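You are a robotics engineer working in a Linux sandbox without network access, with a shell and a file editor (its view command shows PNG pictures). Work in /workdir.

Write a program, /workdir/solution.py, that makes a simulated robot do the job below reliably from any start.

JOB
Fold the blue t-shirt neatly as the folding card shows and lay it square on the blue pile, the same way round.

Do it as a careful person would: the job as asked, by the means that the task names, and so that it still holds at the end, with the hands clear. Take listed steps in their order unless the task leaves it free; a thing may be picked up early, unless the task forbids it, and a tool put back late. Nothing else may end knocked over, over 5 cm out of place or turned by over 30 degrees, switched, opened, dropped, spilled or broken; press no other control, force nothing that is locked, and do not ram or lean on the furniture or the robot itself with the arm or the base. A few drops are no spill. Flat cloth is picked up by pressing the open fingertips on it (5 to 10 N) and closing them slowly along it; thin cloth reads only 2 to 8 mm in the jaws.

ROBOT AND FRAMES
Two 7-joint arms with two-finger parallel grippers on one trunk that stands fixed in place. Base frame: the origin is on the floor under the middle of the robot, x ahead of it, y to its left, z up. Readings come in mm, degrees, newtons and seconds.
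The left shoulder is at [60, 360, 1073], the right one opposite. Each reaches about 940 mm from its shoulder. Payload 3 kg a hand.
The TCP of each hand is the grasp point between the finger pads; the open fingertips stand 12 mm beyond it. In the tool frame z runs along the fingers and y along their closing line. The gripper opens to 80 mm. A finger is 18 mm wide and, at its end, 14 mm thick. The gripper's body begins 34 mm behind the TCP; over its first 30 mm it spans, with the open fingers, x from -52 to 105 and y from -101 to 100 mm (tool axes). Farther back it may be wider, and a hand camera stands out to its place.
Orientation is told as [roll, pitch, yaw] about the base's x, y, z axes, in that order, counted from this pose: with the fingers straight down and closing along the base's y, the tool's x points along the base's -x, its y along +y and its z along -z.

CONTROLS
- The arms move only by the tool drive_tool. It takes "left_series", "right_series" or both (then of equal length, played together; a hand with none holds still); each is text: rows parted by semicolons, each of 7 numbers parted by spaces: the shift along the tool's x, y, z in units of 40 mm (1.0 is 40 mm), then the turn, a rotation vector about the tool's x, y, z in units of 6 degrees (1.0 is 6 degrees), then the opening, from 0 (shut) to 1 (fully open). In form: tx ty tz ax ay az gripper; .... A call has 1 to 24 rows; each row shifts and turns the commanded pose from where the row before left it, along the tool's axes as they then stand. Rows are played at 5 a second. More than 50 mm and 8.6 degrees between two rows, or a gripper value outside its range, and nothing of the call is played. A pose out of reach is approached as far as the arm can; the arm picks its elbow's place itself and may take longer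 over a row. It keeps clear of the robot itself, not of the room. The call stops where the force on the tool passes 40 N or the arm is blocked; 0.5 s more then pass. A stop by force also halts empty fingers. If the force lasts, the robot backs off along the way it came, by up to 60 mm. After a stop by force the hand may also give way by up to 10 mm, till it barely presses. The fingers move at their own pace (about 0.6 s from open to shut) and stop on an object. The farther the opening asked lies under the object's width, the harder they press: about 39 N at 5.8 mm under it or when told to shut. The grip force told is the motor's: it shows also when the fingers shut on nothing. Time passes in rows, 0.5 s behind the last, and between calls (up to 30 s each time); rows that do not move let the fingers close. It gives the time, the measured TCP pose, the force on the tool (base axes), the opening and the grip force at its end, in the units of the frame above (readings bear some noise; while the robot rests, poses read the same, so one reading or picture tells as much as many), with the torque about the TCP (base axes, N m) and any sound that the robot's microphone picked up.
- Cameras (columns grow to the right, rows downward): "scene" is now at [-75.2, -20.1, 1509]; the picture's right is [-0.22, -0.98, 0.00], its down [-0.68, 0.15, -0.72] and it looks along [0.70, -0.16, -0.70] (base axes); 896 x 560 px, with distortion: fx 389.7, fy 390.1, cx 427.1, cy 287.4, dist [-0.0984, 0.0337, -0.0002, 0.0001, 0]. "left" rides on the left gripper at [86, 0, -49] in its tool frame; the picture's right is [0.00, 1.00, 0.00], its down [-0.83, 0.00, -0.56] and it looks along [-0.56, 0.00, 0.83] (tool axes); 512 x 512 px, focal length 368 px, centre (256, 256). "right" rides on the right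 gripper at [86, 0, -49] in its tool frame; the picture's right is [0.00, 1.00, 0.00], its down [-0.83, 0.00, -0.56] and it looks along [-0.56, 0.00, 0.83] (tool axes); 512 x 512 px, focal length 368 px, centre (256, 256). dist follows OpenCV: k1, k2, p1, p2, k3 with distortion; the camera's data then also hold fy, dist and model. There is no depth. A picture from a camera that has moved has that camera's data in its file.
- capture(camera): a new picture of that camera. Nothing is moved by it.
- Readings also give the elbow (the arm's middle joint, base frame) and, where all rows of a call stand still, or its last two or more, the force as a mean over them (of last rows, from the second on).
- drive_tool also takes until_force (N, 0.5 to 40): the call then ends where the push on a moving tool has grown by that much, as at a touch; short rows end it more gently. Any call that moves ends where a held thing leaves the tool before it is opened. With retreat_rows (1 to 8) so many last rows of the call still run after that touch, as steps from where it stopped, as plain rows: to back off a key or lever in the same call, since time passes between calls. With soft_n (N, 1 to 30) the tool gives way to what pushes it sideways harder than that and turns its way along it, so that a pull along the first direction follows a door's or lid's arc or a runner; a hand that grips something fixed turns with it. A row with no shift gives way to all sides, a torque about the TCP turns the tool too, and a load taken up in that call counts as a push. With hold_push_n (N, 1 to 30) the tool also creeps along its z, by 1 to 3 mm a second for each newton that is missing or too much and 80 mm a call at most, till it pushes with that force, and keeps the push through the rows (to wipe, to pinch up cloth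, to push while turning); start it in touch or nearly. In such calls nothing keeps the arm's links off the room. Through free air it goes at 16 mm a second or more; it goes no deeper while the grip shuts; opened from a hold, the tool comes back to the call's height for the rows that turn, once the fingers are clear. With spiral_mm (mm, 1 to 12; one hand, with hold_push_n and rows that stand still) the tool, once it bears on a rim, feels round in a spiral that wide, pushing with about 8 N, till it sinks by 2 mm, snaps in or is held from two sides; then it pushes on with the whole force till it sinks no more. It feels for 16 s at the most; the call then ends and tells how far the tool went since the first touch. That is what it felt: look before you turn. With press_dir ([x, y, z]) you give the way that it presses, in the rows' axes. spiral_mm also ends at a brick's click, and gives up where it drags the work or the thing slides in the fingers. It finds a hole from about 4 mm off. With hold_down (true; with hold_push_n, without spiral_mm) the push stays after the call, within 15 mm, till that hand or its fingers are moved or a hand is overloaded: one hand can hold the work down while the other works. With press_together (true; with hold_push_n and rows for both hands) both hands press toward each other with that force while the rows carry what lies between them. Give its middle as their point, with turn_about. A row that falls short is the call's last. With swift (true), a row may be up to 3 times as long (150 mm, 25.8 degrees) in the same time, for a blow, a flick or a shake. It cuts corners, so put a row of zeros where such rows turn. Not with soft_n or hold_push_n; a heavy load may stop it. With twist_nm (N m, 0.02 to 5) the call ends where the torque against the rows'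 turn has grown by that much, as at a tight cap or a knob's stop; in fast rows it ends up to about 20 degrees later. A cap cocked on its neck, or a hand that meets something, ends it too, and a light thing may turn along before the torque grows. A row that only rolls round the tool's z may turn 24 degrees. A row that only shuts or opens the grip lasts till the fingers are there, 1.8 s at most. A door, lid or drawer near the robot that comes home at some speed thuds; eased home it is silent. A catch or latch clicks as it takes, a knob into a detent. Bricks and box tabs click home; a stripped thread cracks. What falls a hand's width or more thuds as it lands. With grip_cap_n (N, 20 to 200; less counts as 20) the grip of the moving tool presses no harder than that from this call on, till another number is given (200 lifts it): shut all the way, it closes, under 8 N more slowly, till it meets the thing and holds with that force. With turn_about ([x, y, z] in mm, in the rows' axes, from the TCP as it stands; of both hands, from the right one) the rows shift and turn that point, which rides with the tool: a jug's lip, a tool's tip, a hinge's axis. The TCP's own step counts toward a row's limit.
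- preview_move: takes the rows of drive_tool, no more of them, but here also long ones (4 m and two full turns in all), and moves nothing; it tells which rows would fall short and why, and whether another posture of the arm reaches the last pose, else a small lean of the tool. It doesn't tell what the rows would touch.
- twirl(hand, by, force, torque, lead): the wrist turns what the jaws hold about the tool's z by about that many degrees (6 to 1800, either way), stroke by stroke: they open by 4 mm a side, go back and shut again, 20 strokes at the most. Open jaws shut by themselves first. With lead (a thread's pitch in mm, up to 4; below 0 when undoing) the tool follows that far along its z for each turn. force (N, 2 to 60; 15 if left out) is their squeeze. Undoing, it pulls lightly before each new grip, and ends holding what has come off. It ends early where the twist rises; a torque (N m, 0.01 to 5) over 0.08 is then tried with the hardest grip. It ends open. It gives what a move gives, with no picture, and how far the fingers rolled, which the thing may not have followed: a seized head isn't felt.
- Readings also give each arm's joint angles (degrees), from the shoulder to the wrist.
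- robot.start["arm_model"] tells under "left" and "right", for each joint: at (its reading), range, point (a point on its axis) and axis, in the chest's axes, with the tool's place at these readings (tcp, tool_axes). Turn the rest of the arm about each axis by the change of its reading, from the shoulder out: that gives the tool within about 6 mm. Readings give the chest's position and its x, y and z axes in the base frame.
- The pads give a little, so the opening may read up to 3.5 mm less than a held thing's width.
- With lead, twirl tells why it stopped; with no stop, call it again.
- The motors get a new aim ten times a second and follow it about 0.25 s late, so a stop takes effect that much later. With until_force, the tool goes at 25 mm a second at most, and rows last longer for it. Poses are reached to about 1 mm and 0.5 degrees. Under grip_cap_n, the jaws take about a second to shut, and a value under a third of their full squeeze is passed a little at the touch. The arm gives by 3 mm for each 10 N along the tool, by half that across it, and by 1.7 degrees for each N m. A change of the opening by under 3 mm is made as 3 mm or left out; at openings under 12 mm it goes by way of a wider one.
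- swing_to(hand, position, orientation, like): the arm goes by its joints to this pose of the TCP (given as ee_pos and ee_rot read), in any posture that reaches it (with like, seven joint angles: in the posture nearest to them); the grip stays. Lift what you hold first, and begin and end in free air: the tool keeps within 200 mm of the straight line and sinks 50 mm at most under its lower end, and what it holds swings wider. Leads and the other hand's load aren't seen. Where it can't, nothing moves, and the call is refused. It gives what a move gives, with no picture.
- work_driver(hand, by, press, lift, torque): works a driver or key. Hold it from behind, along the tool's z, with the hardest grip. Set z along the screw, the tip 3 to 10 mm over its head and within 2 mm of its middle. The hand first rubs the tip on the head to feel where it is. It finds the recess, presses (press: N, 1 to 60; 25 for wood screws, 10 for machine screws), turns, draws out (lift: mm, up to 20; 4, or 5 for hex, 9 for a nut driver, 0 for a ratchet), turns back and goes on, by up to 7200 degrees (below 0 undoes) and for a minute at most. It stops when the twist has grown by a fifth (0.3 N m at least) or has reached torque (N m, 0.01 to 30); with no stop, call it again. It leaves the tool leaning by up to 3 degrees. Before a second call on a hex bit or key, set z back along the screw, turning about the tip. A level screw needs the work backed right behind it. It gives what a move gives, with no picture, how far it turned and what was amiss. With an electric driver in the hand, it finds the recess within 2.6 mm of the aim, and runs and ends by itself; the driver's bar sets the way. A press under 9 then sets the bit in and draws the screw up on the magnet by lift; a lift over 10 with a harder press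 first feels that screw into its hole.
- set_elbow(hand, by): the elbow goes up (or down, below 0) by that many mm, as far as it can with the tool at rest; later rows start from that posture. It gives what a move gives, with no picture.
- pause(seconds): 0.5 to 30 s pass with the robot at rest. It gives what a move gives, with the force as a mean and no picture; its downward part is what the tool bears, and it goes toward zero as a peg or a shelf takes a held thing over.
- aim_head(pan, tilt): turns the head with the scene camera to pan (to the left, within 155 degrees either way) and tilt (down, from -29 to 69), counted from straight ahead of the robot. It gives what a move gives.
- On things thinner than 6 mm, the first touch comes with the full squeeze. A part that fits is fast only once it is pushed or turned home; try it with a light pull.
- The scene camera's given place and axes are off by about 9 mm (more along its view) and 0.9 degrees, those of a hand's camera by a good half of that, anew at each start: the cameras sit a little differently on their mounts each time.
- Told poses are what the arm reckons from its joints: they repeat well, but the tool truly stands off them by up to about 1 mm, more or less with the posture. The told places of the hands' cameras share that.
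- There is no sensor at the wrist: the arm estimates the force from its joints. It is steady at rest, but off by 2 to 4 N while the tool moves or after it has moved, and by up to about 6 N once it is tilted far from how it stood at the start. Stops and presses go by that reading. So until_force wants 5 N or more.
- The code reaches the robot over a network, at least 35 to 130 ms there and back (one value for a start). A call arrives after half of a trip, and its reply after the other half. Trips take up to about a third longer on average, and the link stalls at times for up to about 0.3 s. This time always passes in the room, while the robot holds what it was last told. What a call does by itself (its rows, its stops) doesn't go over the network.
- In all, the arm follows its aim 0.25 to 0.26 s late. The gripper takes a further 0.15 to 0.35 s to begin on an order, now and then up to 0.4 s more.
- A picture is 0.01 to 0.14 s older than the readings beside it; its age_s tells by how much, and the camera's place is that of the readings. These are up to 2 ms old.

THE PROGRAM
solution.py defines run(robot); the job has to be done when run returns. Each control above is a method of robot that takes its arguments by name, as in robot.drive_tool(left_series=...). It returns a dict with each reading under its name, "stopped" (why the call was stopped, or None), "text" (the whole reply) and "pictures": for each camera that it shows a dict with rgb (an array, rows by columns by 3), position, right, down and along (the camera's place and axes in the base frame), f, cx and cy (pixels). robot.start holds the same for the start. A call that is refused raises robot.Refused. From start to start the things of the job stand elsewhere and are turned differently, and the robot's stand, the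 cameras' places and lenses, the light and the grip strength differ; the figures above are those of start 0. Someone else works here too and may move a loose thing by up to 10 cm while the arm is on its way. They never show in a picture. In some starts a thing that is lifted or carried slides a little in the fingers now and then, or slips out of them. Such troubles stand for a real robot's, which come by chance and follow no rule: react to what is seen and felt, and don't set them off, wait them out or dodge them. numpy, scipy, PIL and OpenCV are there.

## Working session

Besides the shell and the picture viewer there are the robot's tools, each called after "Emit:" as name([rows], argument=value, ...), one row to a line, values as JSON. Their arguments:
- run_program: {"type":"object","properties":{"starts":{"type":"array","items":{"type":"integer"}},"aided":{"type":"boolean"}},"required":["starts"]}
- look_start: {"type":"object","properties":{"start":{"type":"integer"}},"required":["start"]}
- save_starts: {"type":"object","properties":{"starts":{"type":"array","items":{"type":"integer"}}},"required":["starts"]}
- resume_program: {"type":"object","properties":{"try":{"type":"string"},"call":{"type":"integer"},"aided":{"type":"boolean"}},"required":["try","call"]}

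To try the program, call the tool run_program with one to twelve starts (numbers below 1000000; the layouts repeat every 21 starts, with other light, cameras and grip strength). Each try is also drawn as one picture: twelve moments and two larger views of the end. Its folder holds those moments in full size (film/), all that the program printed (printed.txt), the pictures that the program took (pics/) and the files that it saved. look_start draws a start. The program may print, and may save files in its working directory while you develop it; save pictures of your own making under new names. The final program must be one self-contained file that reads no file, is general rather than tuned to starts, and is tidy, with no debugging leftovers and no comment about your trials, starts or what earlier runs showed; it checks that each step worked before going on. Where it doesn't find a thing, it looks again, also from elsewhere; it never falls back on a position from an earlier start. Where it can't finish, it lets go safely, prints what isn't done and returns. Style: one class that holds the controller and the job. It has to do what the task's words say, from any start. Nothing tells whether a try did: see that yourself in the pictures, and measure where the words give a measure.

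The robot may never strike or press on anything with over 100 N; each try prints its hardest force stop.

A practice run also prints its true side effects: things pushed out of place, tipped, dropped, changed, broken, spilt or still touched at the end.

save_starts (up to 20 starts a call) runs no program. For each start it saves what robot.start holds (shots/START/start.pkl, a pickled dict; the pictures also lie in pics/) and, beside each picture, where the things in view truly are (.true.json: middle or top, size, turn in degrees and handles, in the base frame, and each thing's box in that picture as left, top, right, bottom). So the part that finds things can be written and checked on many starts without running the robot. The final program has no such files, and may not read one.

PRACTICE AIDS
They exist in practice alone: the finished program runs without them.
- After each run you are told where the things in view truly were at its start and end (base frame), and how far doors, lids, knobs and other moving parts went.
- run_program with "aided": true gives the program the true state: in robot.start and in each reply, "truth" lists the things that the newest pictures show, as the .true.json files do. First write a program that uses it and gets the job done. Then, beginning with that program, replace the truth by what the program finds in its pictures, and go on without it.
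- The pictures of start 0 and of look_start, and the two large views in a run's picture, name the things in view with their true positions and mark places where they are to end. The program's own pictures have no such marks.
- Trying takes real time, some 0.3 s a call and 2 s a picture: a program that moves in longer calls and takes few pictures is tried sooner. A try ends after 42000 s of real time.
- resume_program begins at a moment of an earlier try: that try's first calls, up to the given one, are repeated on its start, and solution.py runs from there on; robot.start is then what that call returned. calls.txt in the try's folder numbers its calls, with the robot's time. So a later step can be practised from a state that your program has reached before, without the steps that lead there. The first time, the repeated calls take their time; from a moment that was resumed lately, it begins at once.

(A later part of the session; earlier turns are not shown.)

View /workdir/pics/a.jpg

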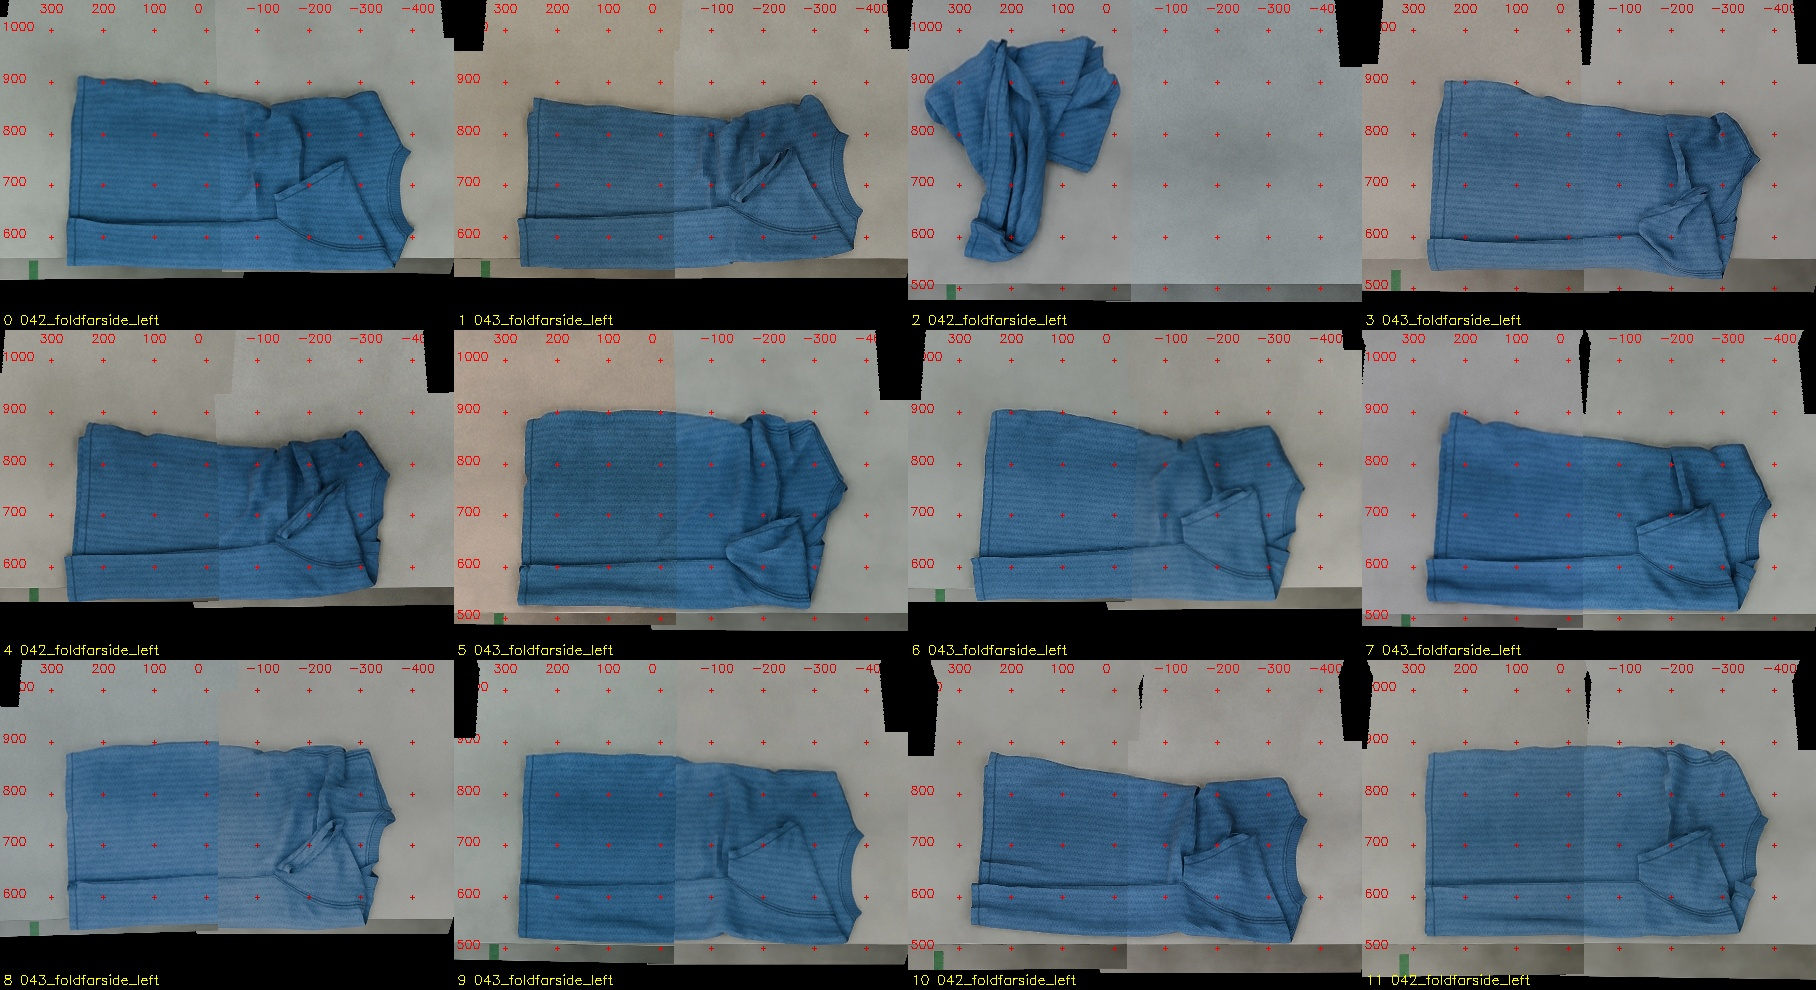

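View /workdir/pics/b.jpg

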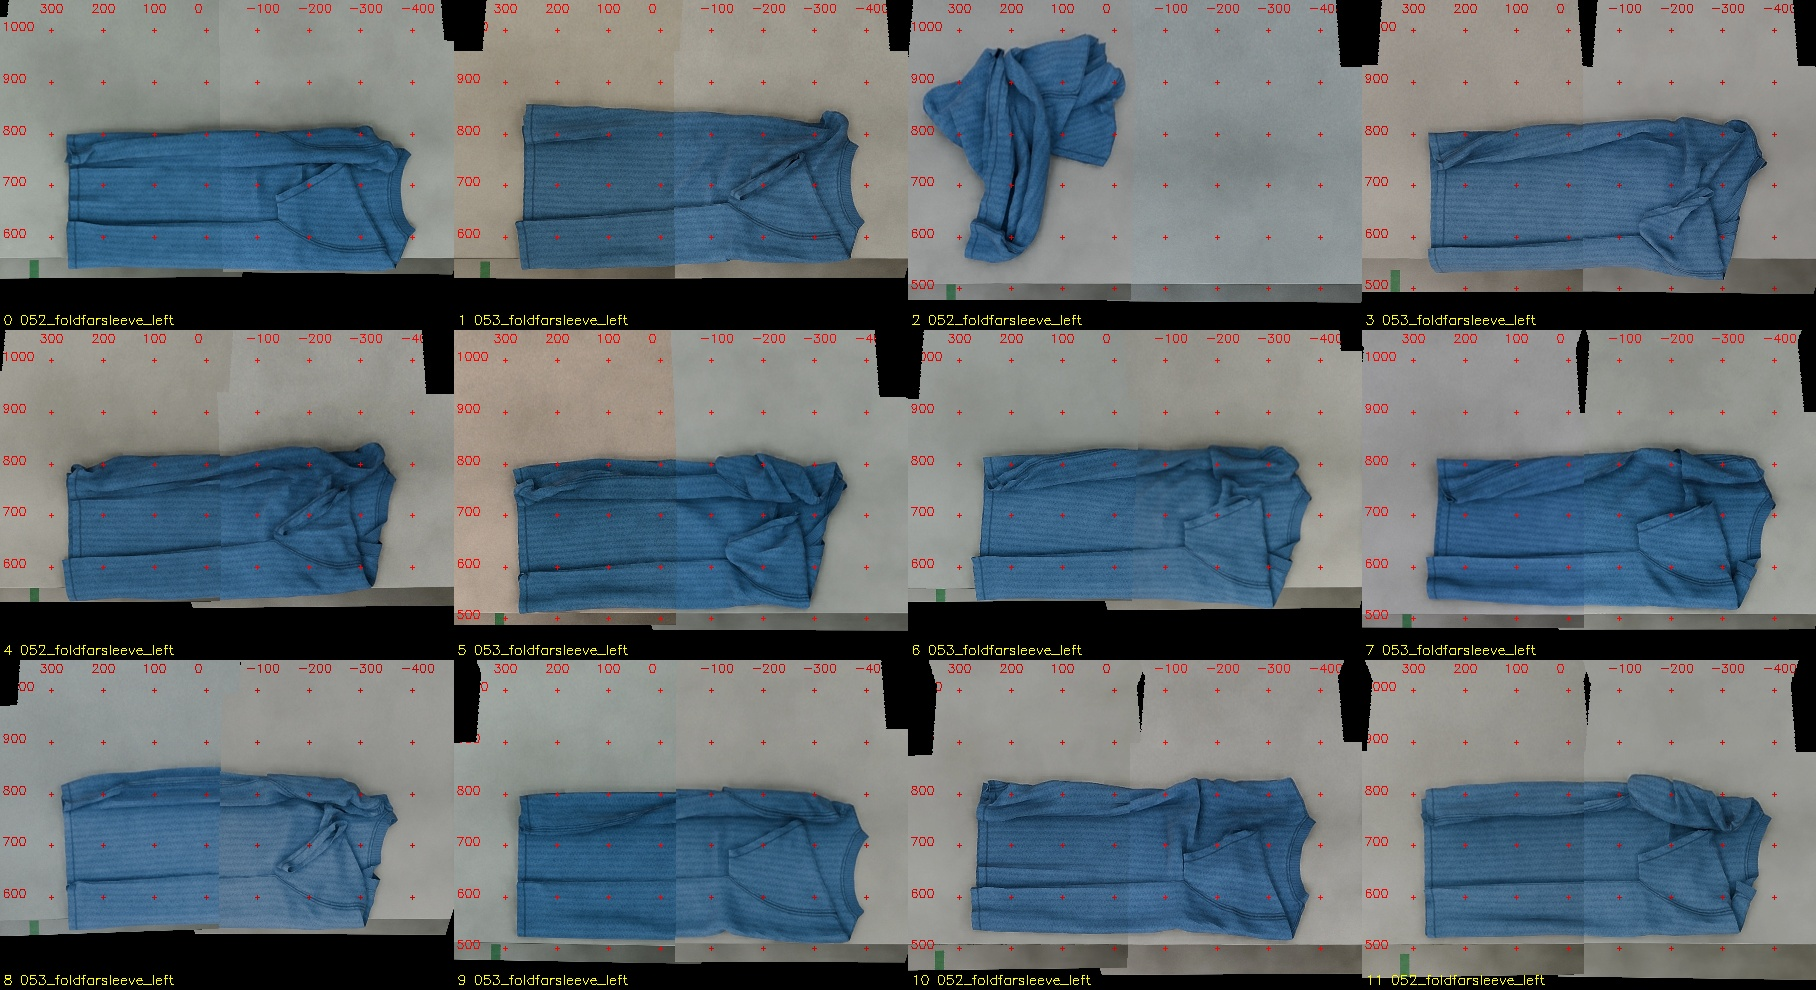

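View /workdir/pics/c.jpg

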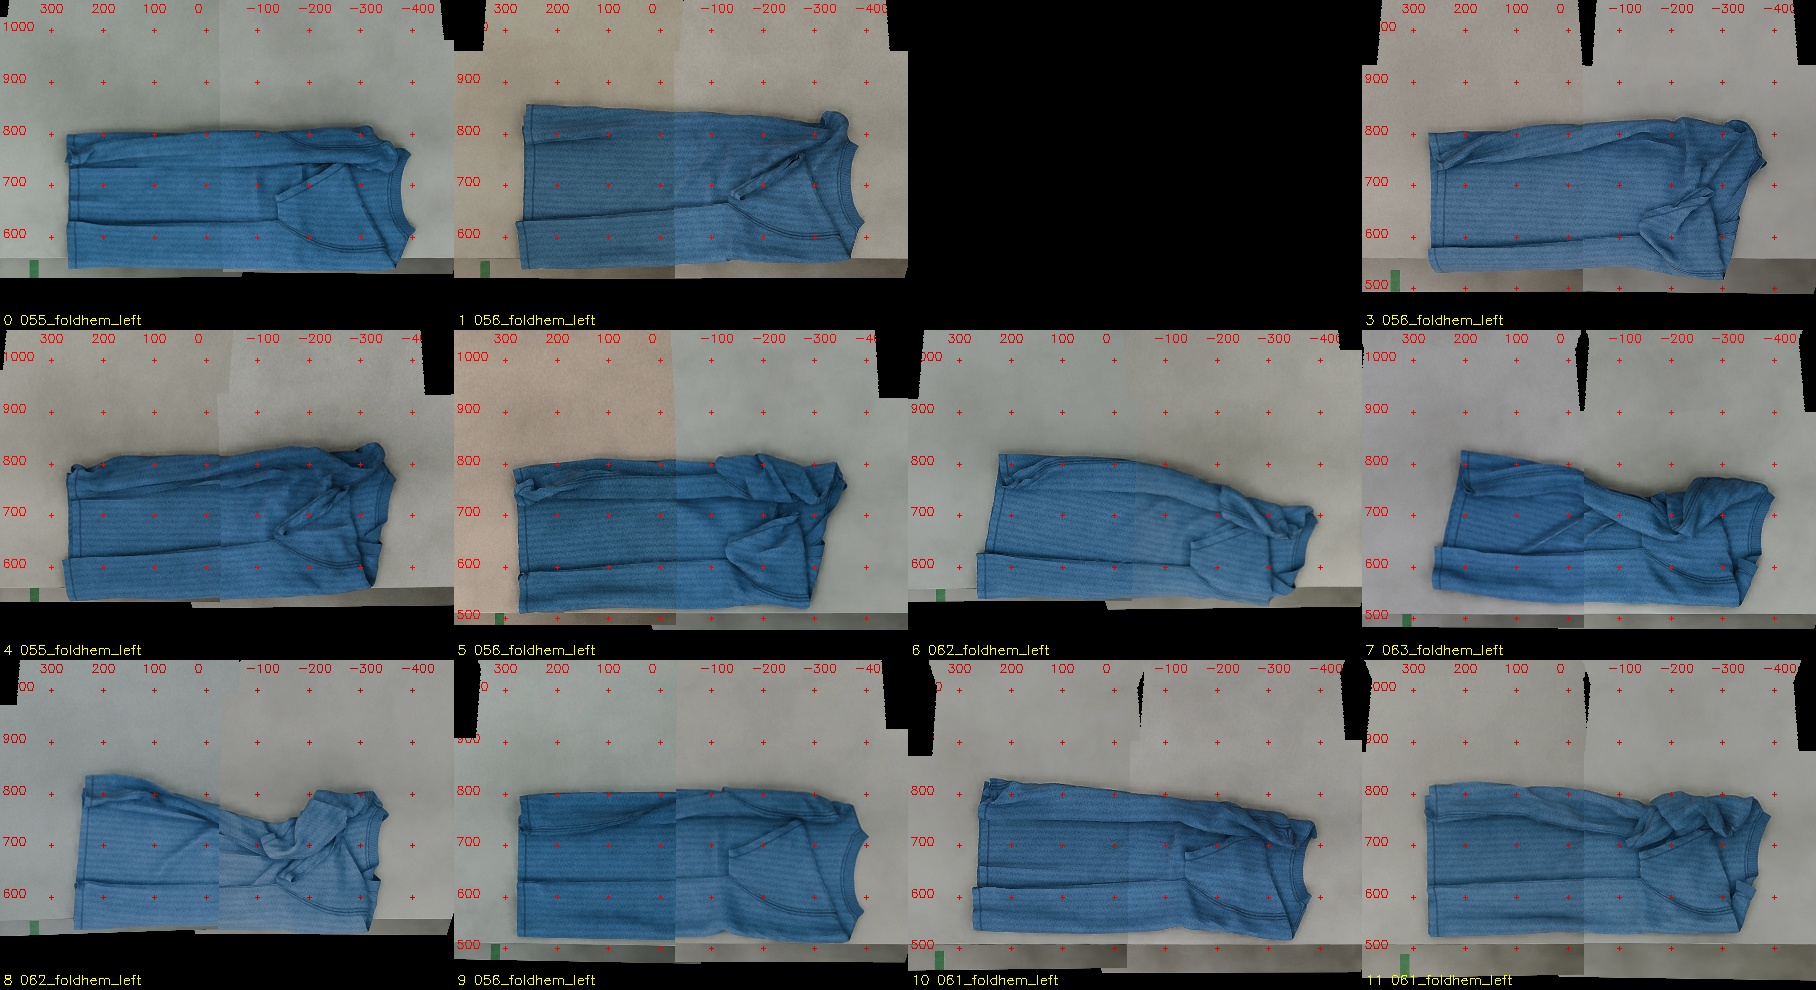

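```bash
cd /workdir; python dev/s.py 020 'turnover+@0' 6 300 420,1000,-260,400,750; O=b python dev/s.py 020 'layonpile+@0' 6 300 420,1000,-260,420,750; O=c python dev/s.py 020_start4,020_start9,020_start3,020_start5,020_start11 'final' 5 360; ls runs/020_start9/v; cat runs/020_start9/log.txt | sed -e 's/ J\[[^ ]*//' | cut -c1-260
```

```text
002_survey_scene.cam
002_survey_scene.jpg
004_calibrate_left.cam
004_calibrate_left.jpg
005_calibrate_right.cam
005_calibrate_right.jpg
007_calibrate_left.cam
007_calibrate_left.jpg
008_calibrate_right.cam
008_calibrate_right.jpg
010_calibrate_left.cam
010_calibrate_left.jpg
011_calibrate_right.cam
011_calibrate_right.jpg
013_calibrate_left.cam
013_calibrate_left.jpg
014_calibrate_right.cam
014_calibrate_right.jpg
016_calibrate_left.cam
016_calibrate_left.jpg
017_calibrate_right.cam
017_calibrate_right.jpg
019_findfrontedge_left.cam
019_findfrontedge_left.jpg
020_findfrontedge_right.cam
020_findfrontedge_right.jpg
025_findpile_right.cam
025_findpile_right.jpg
027_findpile_right.cam
027_findpile_right.jpg
029_takeside_left.cam
029_takeside_left.jpg
030_takeside_right.cam
030_takeside_right.jpg
034_pinched_left.cam
034_pinched_left.jpg
035_pinched_right.cam
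035_pinched_right.jpg
037_hanging_scene.cam
037_hanging_scene.jpg
043_foldfarside_left.cam
043_foldfarside_left.jpg
044_foldfarside_right.cam
044_foldfarside_right.jpg
048_pinched_left.cam
048_pinched_left.jpg
049_pinched_right.cam
049_pinched_right.jpg
053_foldfarsleeve_left.cam
053_foldfarsleeve_left.jpg
054_foldfarsleeve_right.cam
054_foldfarsleeve_right.jpg
056_foldhem_left.cam
056_foldhem_left.jpg
057_foldhem_right.cam
057_foldhem_right.jpg
062_pinched_left.cam
062_pinched_left.jpg
063_pinched_right.cam
063_pinched_right.jpg
065_hemup_scene.cam
065_hemup_scene.jpg
069_turnover_left.cam
069_turnover_left.jpg
070_turnover_right.cam
070_turnover_right.jpg
075_pinched_left.cam
075_pinched_left.jpg
076_pinched_right.cam
076_pinched_right.jpg
078_lifted_scene.cam
078_lifted_scene.jpg
080_laid_scene.cam
080_laid_scene.jpg
084_fetchpile_right.cam
084_fetchpile_right.jpg
086_fetchpile_right.cam
086_fetchpile_right.jpg
093_fetchpile_right.cam
093_fetchpile_right.jpg
095_fetchpile_right.cam
095_fetchpile_right.jpg
097_layonpile_left.cam
097_layonpile_left.jpg
098_layonpile_right.cam
098_layonpile_right.jpg
103_pinched_left.cam
103_pinched_left.jpg
104_pinched_right.cam
104_pinched_right.jpg
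106_lifted_scene.cam
106_lifted_scene.jpg
108_carried_scene.cam
108_carried_scene.jpg
110_laid_scene.cam
110_laid_scene.jpg
116_pushed_scene.cam
116_pushed_scene.jpg
119_final_right.cam
119_final_right.jpg
121_final_right.cam
121_final_right.jpg
{'joints': 1, 'tilt': 0, 'low': 550, 'closing': 45, 'hem_open': 0.45, 'fold_open': 0.6, 'pivot': 50, 'push_lean': 25}
2 == survey t1.8 L[400,620,1099] w79.9 R[400,-620,1100] w79.9 own[[778,71,755],[750,57,742],[829,-89,771],[599,-249,751]] neck[765,-354,747] o0.32 top796 @22:45
17 == calibrate t11.7 L[648,-55,940] w79.9 R[648,-396,940] w79.9 own[[778,71,755],[750,57,742],[829,-89,771],[599,-249,751]] neck[765,-354,747] o0.32 top796 @22:46
20 == find_front_edge t14.3 L[589,7,1034] w79.9 R[588,-374,1034] w79.9 own[[778,71,755],[750,57,742],[829,-89,771],[599,-249,751]] neck[765,-354,747] o0.32 top796 @22:46
23 == feel_table t20.9 L[601,232,899] w79.9 R[588,-374,1034] w79.9 own[[778,71,755],[750,57,742],[829,-89,771],[599,-249,751]] neck[765,-354,747] o0.32 top796 @22:46
27 == find_pile t25.5 L[601,232,899] w79.9 R[734,-689,1112] w79.9 own[[778,71,755],[750,57,742],[829,-89,771],[599,-249,751]] neck[765,-354,747] o0.32 top796 F[2,2,1] folded blue [749,-745,769]/None folded blue [756,-751,749]/None @22:47
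31 over t29.9 L[776,44,760] w30.2 R[610,-243,760] w30.5 @22:47
32 pressed t30.9 L[775,44,759] w30.2 R[610,-243,758] w30.5 F5,1 @22:48
35 pinched t32.5 L[775,44,759] w3.1 R[611,-243,756] w2.6 F6,5 @22:49
35 == take_side t32.5 L[775,44,759] w3.1 R[611,-243,756] w2.6 own[[777,60,760],[765,58,741],[829,-89,771],[600,-243,742]] neck[765,-354,747] o0.31 top796 @22:49
   found (([777.9,  70.3]), ([ 598.1, -228.5]), 15.59936826544237, (([780.5,  63.9]), ([ 596. , -232.5])))
37 hanging t37.2 L[619,222,1492] w3.1 R[618,-306,1492] w2.4 own[[620,239,1494],[596,259,1046],[614,-123,801],[627,-315,1483]] neck[677,-305,1108] o0.09 top1494 @22:52
38 spread t42.0 L[450,251,780] w2.9 R[383,-269,909] w2.4 own[[452,267,779],[869,261,744],[705,-235,741],[384,-279,895]] neck[641,-368,742] o0.81 top904 @22:55
38 == spread t42.0 L[450,251,780] w2.9 R[383,-269,909] w2.4 own[[452,267,779],[869,261,744],[705,-235,741],[384,-279,895]] neck[641,-368,742] o0.81 top904 @22:55
40 == fold_near_side t51.1 L[639,251,876] w24.0 R[751,-245,878] w24.5 own[[627,266,754],[869,261,744],[706,-235,741],[728,-273,748]] neck[648,-371,742] o0.64 top773 @23:01
44 viewed t56.5 L[618,172,1116] w79.9 R[617,-229,1116] w79.9 own[[627,266,754],[869,261,744],[706,-235,741],[728,-273,748]] neck[648,-371,742] o0.64 top773 @23:01
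45 over t58.9 L[861,252,758] w35.8 R[833,-328,760] w36.0 @23:02
46 pressed t60.0 L[862,251,755] w35.5 R[833,-328,757] w36.0 F3,3 @23:02
49 pinched t61.6 L[862,251,755] w2.9 R[834,-327,757] w2.4 F6,6 @23:04
50 flipped t63.9 L[744,249,762] w2.9 R[760,-327,771] w2.4 own[[627,272,754],[746,250,754],[711,-240,741],[728,-281,748]] neck[649,-376,742] o0.52 top774 @23:06
51 == fold_far_side t66.8 L[718,273,876] w23.8 R[734,-352,886] w24.2 own[[629,271,754],[730,262,757],[711,-240,741],[728,-281,748]] neck[648,-376,742] o0.53 top776 @23:08
   found (([514.6,   0. ]), {'left': ([863.5, 248.9]), 'right': ([ 831.9, -326.8])})
54 viewed t69.2 L[617,169,1114] w79.7 R[619,-229,1116] w79.9 own[[629,271,754],[730,262,757],[711,-240,741],[728,-281,748]] neck[648,-376,742] o0.53 top776 @23:08
54 == fold_far_sleeve t69.2 L[617,169,1114] w79.7 R[619,-229,1116] w79.9 own[[629,271,754],[730,262,757],[711,-240,741],[728,-281,748]] neck[648,-376,742] o0.53 top776 @23:08
57 viewed t71.5 L[618,169,1115] w79.7 R[619,-230,1116] w79.9 own[[629,271,754],[730,262,757],[711,-240,741],[728,-281,748]] neck[648,-376,742] o0.53 top776 @23:08
59 over t76.5 L[784,258,758] w33.6 R[535,264,762] w35.5 @23:09
60 pressed t78.1 L[784,258,756] w33.6 R[536,264,759] w35.5 F5,1 @23:11
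63 pinched t79.9 L[785,258,756] w2.9 R[537,265,758] w2.9 F5,5 @23:13
65 hem up t82.1 L[785,262,1100] w2.6 R[536,261,1102] w2.9 own[[610,286,1090],[747,272,1103],[707,-14,741],[723,-53,749]] neck[645,-154,742] o0.36 top1113 @23:14
66 hem folded t85.2 L[784,-38,776] w2.6 R[535,-39,777] w2.9 own[[618,-52,777],[748,-41,788],[710,-50,741],[726,-87,749]] neck[650,-188,742] o0.31 top795 @23:17
67 == fold_hem t88.3 L[785,-78,888] w23.8 R[534,-79,892] w24.0 own[[620,-68,750],[738,-77,762],[710,-50,741],[726,-88,749]] neck[649,-188,742] o0.31 top795 @23:18
   found (522.9490034808058, 800.9490034808058, {'right': 538.9490034808058, 'left': 784.9490034808058}, {'right': 264.2133519042102, 'left': 258.2133519042102})
70 viewed t90.2 L[617,151,1120] w79.9 R[618,-149,1118] w79.9 own[[620,-68,750],[738,-77,762],[710,-50,741],[726,-88,749]] neck[649,-188,742] o0.31 top795 @23:19
72 over t94.9 L[780,160,769] w48.0 R[530,167,768] w48.0 @23:19
73 pressed t96.0 L[780,160,765] w48.0 R[532,168,763] w48.0 F3,-0 @23:20
76 pinched t101.6 L[781,160,761] w7.7 R[534,168,759] w7.7 F6,6 @23:25
78 lifted t106.0 L[780,363,1137] w7.2 R[532,366,1135] w7.4 own[[605,354,886],[752,321,908],[791,383,844],[651,342,824]] neck[647,364,742] o0.07 top1149 @23:29
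80 laid t109.4 L[781,-34,770] w7.4 R[529,-36,772] w7.2 own[[592,139,749],[761,104,749],[817,208,744],[624,174,741]] neck[644,294,742] o0.32 top791 @23:32
81 == turn_over t117.0 L[781,-75,882] w24.5 R[531,-75,886] w24.2 own[[592,138,749],[761,103,748],[818,205,744],[624,173,741]] neck[644,294,742] o0.34 top791 @23:37
   found (517.9490034808058, 796.9490034808058, {'right': 533.9490034808058, 'left': 780.9490034808058}, {'right': 168.21335190421019, 'left': 161.21335190421019})
89 pressed t128.6 L[500,451,1100] w24.5 R[746,-718,788] w79.7 F1,11 @23:37
90 dragged t132.2 L[500,450,1100] w24.5 R[596,-248,788] w78.7 own[[592,138,749],[761,103,748],[818,205,744],[624,173,741]] neck[644,294,742] o0.34 top791 F[2,-6,12] folded blue [604,-283,767]/None folded blue [611,-291,749]/None @23:38
95 == fetch_pile t136.1 L[501,451,1100] w24.5 R[581,-215,1112] w79.7 own[[592,138,749],[761,103,748],[818,205,744],[624,173,741]] neck[644,294,742] o0.34 top791 F[0,1,0] folded blue [603,-283,769]/None folded blue [610,-291,749]/None @23:38
   found ((([ 746.2, -746.8]), 1.420265555381775, 349.9089988037189, 280.2114092200735), (([ 598.6, -287.1]), 2.061757802963257, 356.2772069072651, 284.6436111779977))
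98 viewed t138.2 L[619,290,1119] w79.9 R[620,-41,1119] w79.7 own[[592,138,749],[761,103,748],[818,205,744],[624,173,741]] neck[644,294,742] o0.34 top791 @23:38
100 over t142.3 L[530,-62,770] w48.0 R[780,-62,767] w47.5 @23:39
101 pressed t143.3 L[531,-62,766] w48.0 R[780,-62,762] w47.5 F1,2 @23:40
104 pinched t146.2 L[534,-62,760] w6.5 R[781,-62,760] w6.7 F4,5 @23:44
106 lifted t149.2 L[533,-2,1124] w6.2 R[780,-2,1122] w6.5 own[[597,-20,872],[744,-21,882],[785,-13,811],[648,-7,800]] neck[643,41,742] o0.10 top1139 @23:50
108 carried t153.4 L[597,-162,1186] w6.0 R[601,-411,1185] w6.5 own[[589,-217,928],[588,-377,949],[597,-404,877],[604,-264,854]] neck[630,-270,784] o0.09 top1201 @23:58
110 laid t157.3 L[423,-168,811] w5.3 R[429,-417,808] w6.0 own[[647,-202,787],[611,-375,788],[717,-398,786],[753,-237,789]] neck[793,-261,756] o0.35 top823 @00:06
111 == lay_on_pile t164.2 L[384,-170,926] w24.2 R[388,-419,923] w24.0 own[[648,-202,783],[612,-375,785],[717,-398,780],[754,-237,781]] neck[792,-261,747] o0.36 top814 F[0,1,0] folded blue [596,-283,769]/None folded blue [602,-291,749]/None @00:17
   found (518.9490034808058, 796.9490034808058, {'left': 534.9490034808058, 'right': 780.9490034808058}, {'left': -61.74430870412175, 'right': -62.74430870412175})
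114 beside t170.4 L[501,451,1098] w24.2 R[547,-89,782] w79.7 own[[648,-202,783],[612,-375,785],[717,-398,780],[754,-237,781]] neck[792,-261,747] o0.36 top814 @00:17
116 pushed t175.0 L[501,451,1099] w24.2 R[698,-595,758] w79.7 own[[756,-665,783],[716,-837,785],[821,-862,780],[861,-702,781]] neck[899,-726,746] o0.35 top817 F[2,2,0] folded blue [702,-744,769]/None folded blue [704,-748,749]/None folding card[1085,-705,879]/
117 == return_pile t176.6 L[501,450,1099] w24.2 R[697,-549,908] w79.7 own[[756,-665,783],[716,-837,785],[821,-862,780],[861,-701,781]] neck[899,-726,746] o0.36 top815 F[2,1,1] folded blue [702,-744,769]/None folded blue [704,-748,749]/None folding card[1085,-7
121 == final t180.3 L[501,451,1099] w24.2 R[465,-747,932] w79.7 own[[756,-665,783],[716,-837,785],[821,-862,780],[861,-701,781]] neck[899,-726,746] o0.36 top815 F[1,0,-1] folded blue [702,-744,769]/None folded blue [704,-748,749]/None @00:25
pile (array([ 746.2, -746.8]), 1.420265555381775, 349.9089988037189, 280.2114092200735) top 778.9 edge 510.9490034808058 table 739.8 mount {'left': array([ 2.8,  0.6, -0.2,  0.2,  0.6, -1. ]), 'right': array([ 0.4, -1.3, -2.4,  0.1, -0.4, -0.5])}
```

View /workdir/pics/a.jpg

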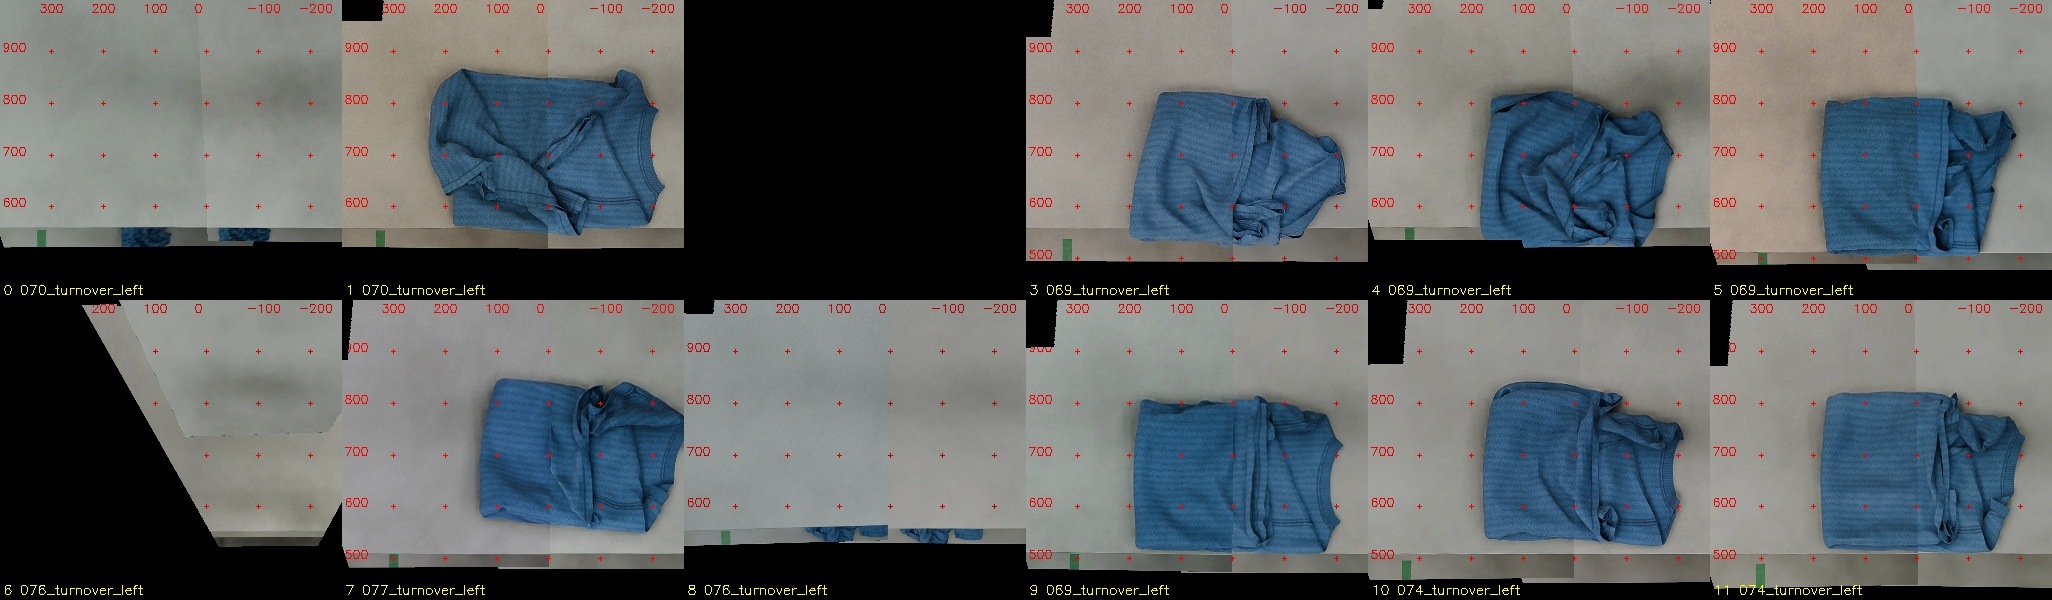

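View /workdir/pics/b.jpg

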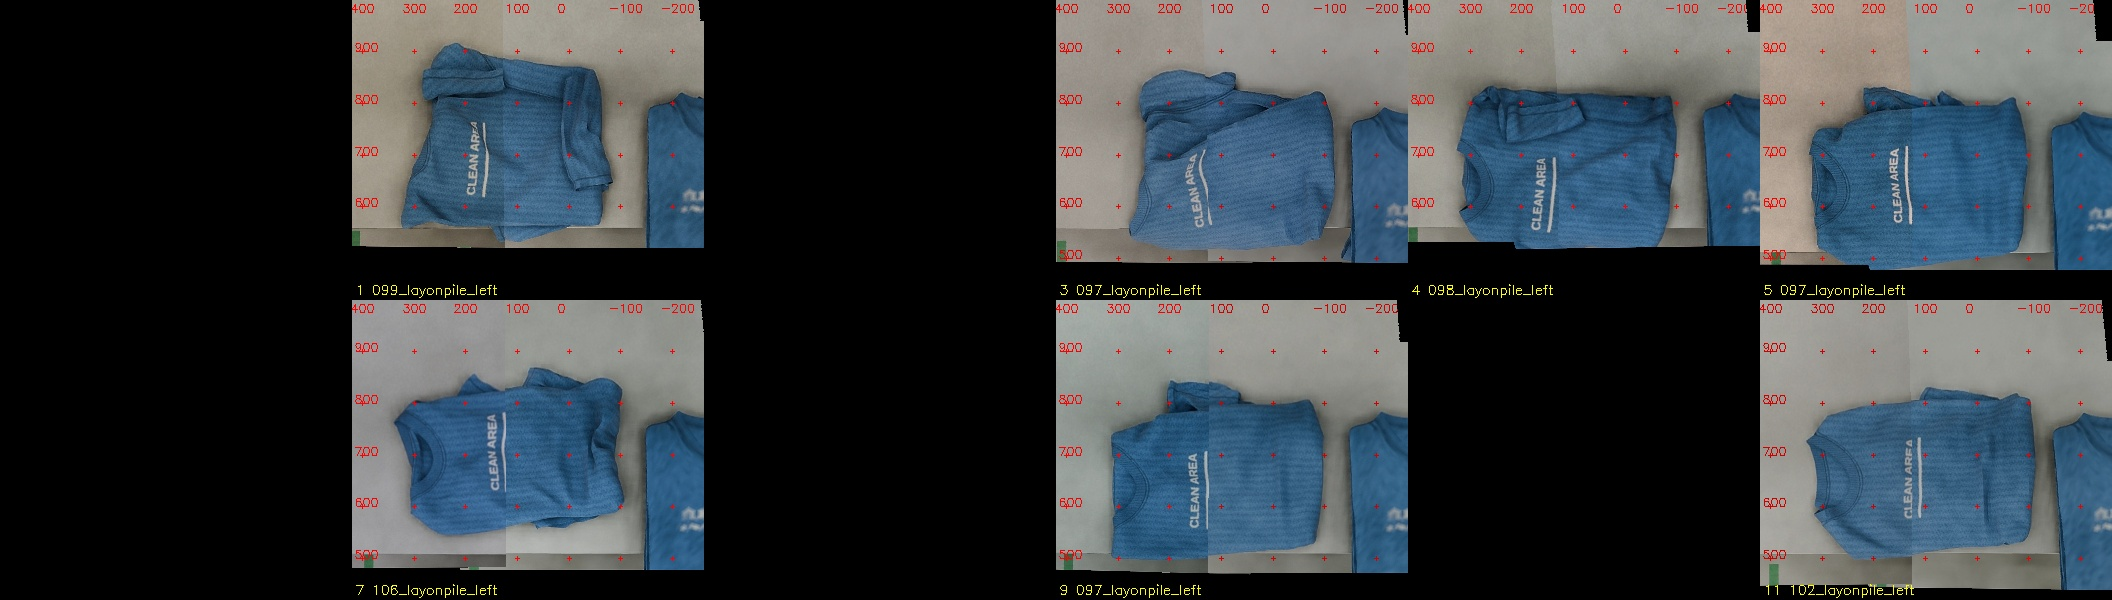

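View /workdir/pics/c.jpg

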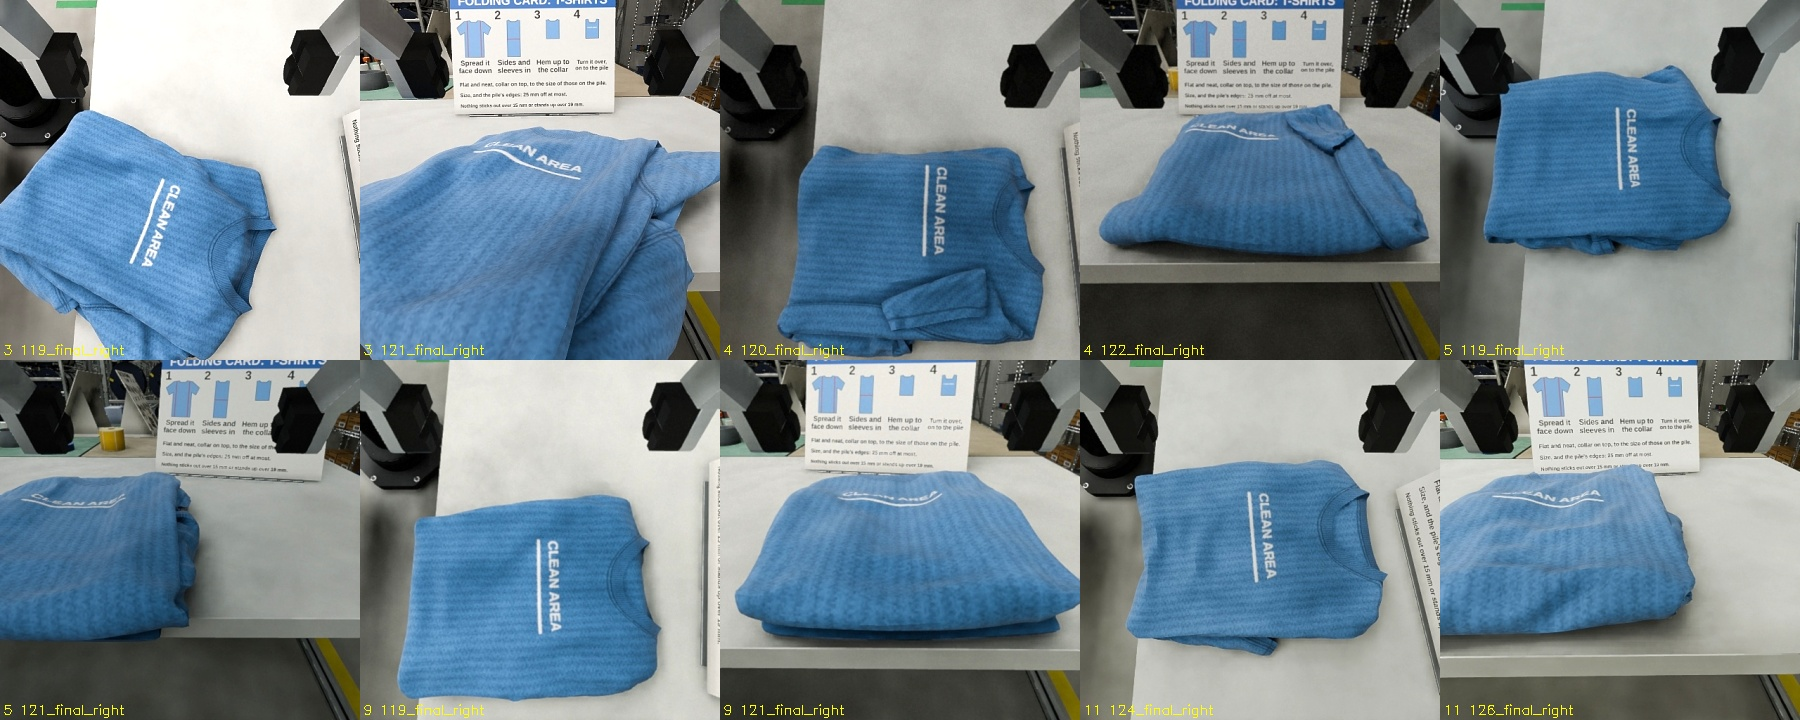

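```bash
cd /workdir; for s in 0 8; do grep -E 'hem|viewed' runs/020_start$s/log.txt | sed -e 's/ J\[[^ ]*//' | tail -5 | cut -c1-220; done; grep -E 'pinched|hanging|spread|pressed' runs/020_start2/log.txt | sed -e 's/ J\[[^ ]*//' | head -5| cut -c1-200; for s in 5 11 9 4; do echo -- $s; grep -E 'lay_on|beside|pushed|return|SHORT' runs/020_start$s/log.txt | sed -e 's/ own\[.*top[0-9]*//' | cut -c1-420; done; ls runs/020_start5 runs/020_start5/film | grep -v state; sed -n 112,118p runs/020_start5/calls.txt | cut -c1-400; O=a python dev/s.py 020_start5,020_start11,020_start3,020_start9 'laid@-1,pushed' 4 330
```

```text
53 viewed t64.2 L[670,169,1114] w79.8 R[667,-229,1115] w79.4 own[[626,271,746],[760,262,767],[726,-269,741],[736,-276,751]] neck[688,-378,742] o0.50 top784 @23:10
56 viewed t65.6 L[670,169,1114] w79.8 R[668,-229,1115] w79.4 own[[626,271,746],[760,262,767],[726,-269,741],[736,-276,751]] neck[688,-378,742] o0.50 top784 @23:10
64 hem up t75.6 L[799,252,1100] w1.9 R[567,253,1102] w4.6 own[[621,278,1096],[725,258,1075],[563,59,686],[511,76,576]] neck[537,42,548] o0.18 top1110 @23:16
65 hem folded t79.2 L[798,-49,776] w1.9 R[567,-49,778] w4.6 own[[624,-45,781],[727,-51,761],[565,23,425],[539,113,342]] neck[566,126,326] o0.15 top787 @23:18
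66 == fold_hem t82.1 L[798,-89,890] w23.9 R[568,-88,894] w24.3 own[[464,-73,5],[385,69,1],[560,-53,1],[554,87,1]] neck[586,72,2] o0.19 top92 @23:20
54 viewed t59.6 L[668,171,1118] w79.7 R[668,-229,1115] w79.7 own[[625,276,747],[782,269,769],[760,-241,741],[740,-268,749]] neck[680,-339,744] o0.52 top785 @23:06
63 viewed t70.5 L[668,171,1118] w79.7 R[667,-229,1116] w79.6 own[[631,259,748],[794,231,767],[764,-218,741],[731,-263,747]] neck[682,-334,746] o0.44 top795 @23:13
71 hem up t83.7 L[821,230,1100] w2.4 R[565,229,1102] w7.1 own[[623,254,1093],[800,240,1097],[700,-32,741],[624,-43,752]] neck[556,-84,740] o0.26 top1111 @23:20
72 hem folded t87.8 L[819,-70,776] w2.4 R[566,-71,778] w7.3 own[[632,-55,781],[801,-63,762],[634,-98,741],[530,-86,729]] neck[550,-133,666] o0.24 top788 @23:23
73 == fold_hem t93.6 L[819,-75,776] w24.5 R[566,-86,778] w24.3 own[[582,-82,782],[746,-13,746],[593,-91,741],[554,-72,293]] neck[534,-179,642] o0.18 top787 @23:26
32 pressed t27.1 L[727,37,759] w30.0 R[541,-234,757] w30.0 F6,2 @22:48
35 pinched t32.6 L[727,37,759] w3.3 R[541,-235,756] w3.6 F7,6 @22:51
37 hanging t36.2 L[616,218,1417] w3.3 R[621,-309,1493] w3.0 own[[624,244,1419],[677,256,971],[645,-199,770],[631,-319,1483]] neck[667,-371,1100] o0.11 top1488 @22:54
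38 spread t38.5 L[866,220,1237] w3.3 R[869,-309,1347] w0.0 own[[873,246,1240],[929,207,792],[747,36,745],[836,127,769]] neck[984,61,753] o0.16 top1240 @22:55
38 == spread t38.5 L[866,220,1237] w3.3 R[869,-309,1347] w0.0 own[[873,246,1240],[929,207,792],[747,36,745],[836,127,769]] neck[984,61,753] o0.16 top1240 @22:55
-- 5
111 == lay_on_pile t146.7 L[384,-162,924] w24.5 R[390,-422,922] w24.2 J[33,24,27,112,-13,47,-22][16,-25,-32,166,-20,37,91] F[1,0,0] folded blue [602,-280,769]/None folded blue [609,-294,749]/None @23:57
114 beside t154.0 L[502,449,1100] w24.5 R[558,-82,786] w80.0 J[-8,-18,-3,134,-1,64,-10][16,39,19,109,-41,56,-29] @23:58
   SHORT call 115 {'right': ([669.0, -550.0, 759.0], [601.0, -288.0, 764.0])} stopped in row 11 (right hand): the force on the tool passed its limit at 40 N (the readings are from after the stop); the commanded pose is now the measured one
116 pushed t156.7 L[502,448,1098] w24.5 R[601,-288,764] w80.0 J[-8,-18,-3,134,-1,64,-10][1,36,11,118,-48,44,-41] F[1,0,1] folded blue [629,-446,769]/None folded blue [634,-454,749]/None @00:04
   SHORT call 117 {'right': ([668.0, -505.0, 909.0], [623.0, -352.0, 765.0])} stopped in row 2 (right hand): the force on the tool passed its limit at 40 N (the readings are from after the stop); the commanded pose is now the measured one
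117 == return_pile t157.7 L[502,450,1098] w24.5 R[623,-352,765] w80.0 J[-8,-18,-3,134,-1,64,-10][-4,36,9,116,-49,42,-47] F[0,0,0] folded blue [670,-570,749]/None folded blue [665,-567,769]/None @00:06
-- 11
116 == lay_on_pile t164.4 L[385,-177,923] w23.6 R[401,-438,921] w24.3 J[29,27,32,109,-18,48,-15][11,-21,-28,164,-15,35,83] F[2,0,-1] folded blue [604,-287,769]/None folded blue [609,-292,749]/None @00:29
119 beside t170.7 L[502,451,1098] w23.6 R[548,-96,784] w80.2 J[-14,-18,2,134,0,64,-12][17,36,18,113,-42,53,-30] @00:29
   SHORT call 120 {'right': ([700.0, -556.0, 759.0], [609.0, -299.0, 764.0])} stopped in row 11 (right hand): the force on the tool passed its limit at 40 N (the readings are from after the stop); the commanded pose is now the measured one
121 pushed t173.5 L[502,451,1098] w23.6 R[609,-299,764] w80.2 J[-14,-18,2,134,0,64,-12][2,36,8,118,-48,42,-44] F[3,1,-1] folded blue [654,-451,769]/None folded blue [658,-453,749]/None @00:31
   SHORT call 122 {'right': ([697.0, -511.0, 909.0], [669.0, -434.0, 766.0])} stopped in row 3 (right hand): the force on the tool passed its limit at 40 N (the readings are from after the stop); the commanded pose is now the measured one
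122 == return_pile t174.8 L[502,451,1099] w23.6 R[669,-434,766] w80.2 J[-14,-18,2,134,0,64,-12][-7,40,4,108,-47,39,-59] F[3,1,0] folded blue [730,-623,749]/None folded blue [729,-625,769]/None @00:32
-- 9
111 == lay_on_pile t164.2 L[384,-170,926] w24.2 R[388,-419,923] w24.0 J[36,24,24,111,-12,47,-21][13,-24,-28,167,-17,36,90] F[0,1,0] folded blue [596,-283,769]/None folded blue [602,-291,749]/None @00:17
114 beside t170.4 L[501,451,1098] w24.2 R[547,-89,782] w79.7 J[-5,-18,-6,134,-2,65,-10][16,38,19,111,-41,55,-29] @00:17
116 pushed t175.0 L[501,451,1099] w24.2 R[698,-595,758] w79.7 J[-5,-18,-6,134,-2,65,-10][-20,48,3,96,-47,36,-72] F[2,2,0] folded blue [702,-744,769]/None folded blue [704,-748,749]/None folding card[1085,-705,879]/None @00:23
117 == return_pile t176.6 L[501,450,1099] w24.2 R[697,-549,908] w79.7 J[-5,-18,-6,134,-2,65,-10][-20,30,8,104,-40,48,-77] F[2,1,1] folded blue [702,-744,769]/None folded blue [704,-748,749]/None folding card[1085,-705,879]/None @00:25
-- 4
112 == lay_on_pile t154.4 L[416,-185,925] w23.7 R[428,-417,921] w24.0 J[32,29,27,104,-16,50,-20][13,-16,-24,160,-9,35,85] F[0,-2,-1] folded blue [637,-290,770]/None folded blue [644,-297,749]/None @00:12
115 beside t161.3 L[501,452,1097] w23.7 R[586,-95,784] w80.0 J[-10,-18,-2,134,0,64,-11][20,43,15,101,-42,64,-31] @00:13
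117 pushed t166.3 L[501,452,1097] w23.7 R[717,-543,758] w80.0 J[-10,-18,-2,134,0,64,-11][-11,49,0,94,-52,41,-62] F[0,-1,0] folded blue [762,-715,769]/None folded blue [768,-723,749]/None folding card[1115,-694,879]/None @00:22
118 == return_pile t167.8 L[501,452,1097] w23.7 R[715,-499,908] w80.0 J[-10,-18,-2,134,0,64,-11][-10,31,4,101,-45,52,-68] F[-1,0,0] folded blue [762,-715,769]/None folded blue [768,-723,749]/None @00:23
runs/020_start5:
calls.txt
film
film.png
log.txt
pics
printed.txt
solution.py
v

runs/020_start5/film:
00_0s.png
01_14s.png
02_27s.png
03_42s.png
04_61s.png
05_77s.png
06_91s.png
07_101s.png
08_118s.png
09_136s.png
10_147s.png
11_162s.png
112 149.2 s drive_tool
113 152.2 s swing_to
114 154.0 s drive_tool
115 156.7 s drive_tool
116 156.7 s capture
117 157.7 s drive_tool
118 159.6 s drive_tool
```

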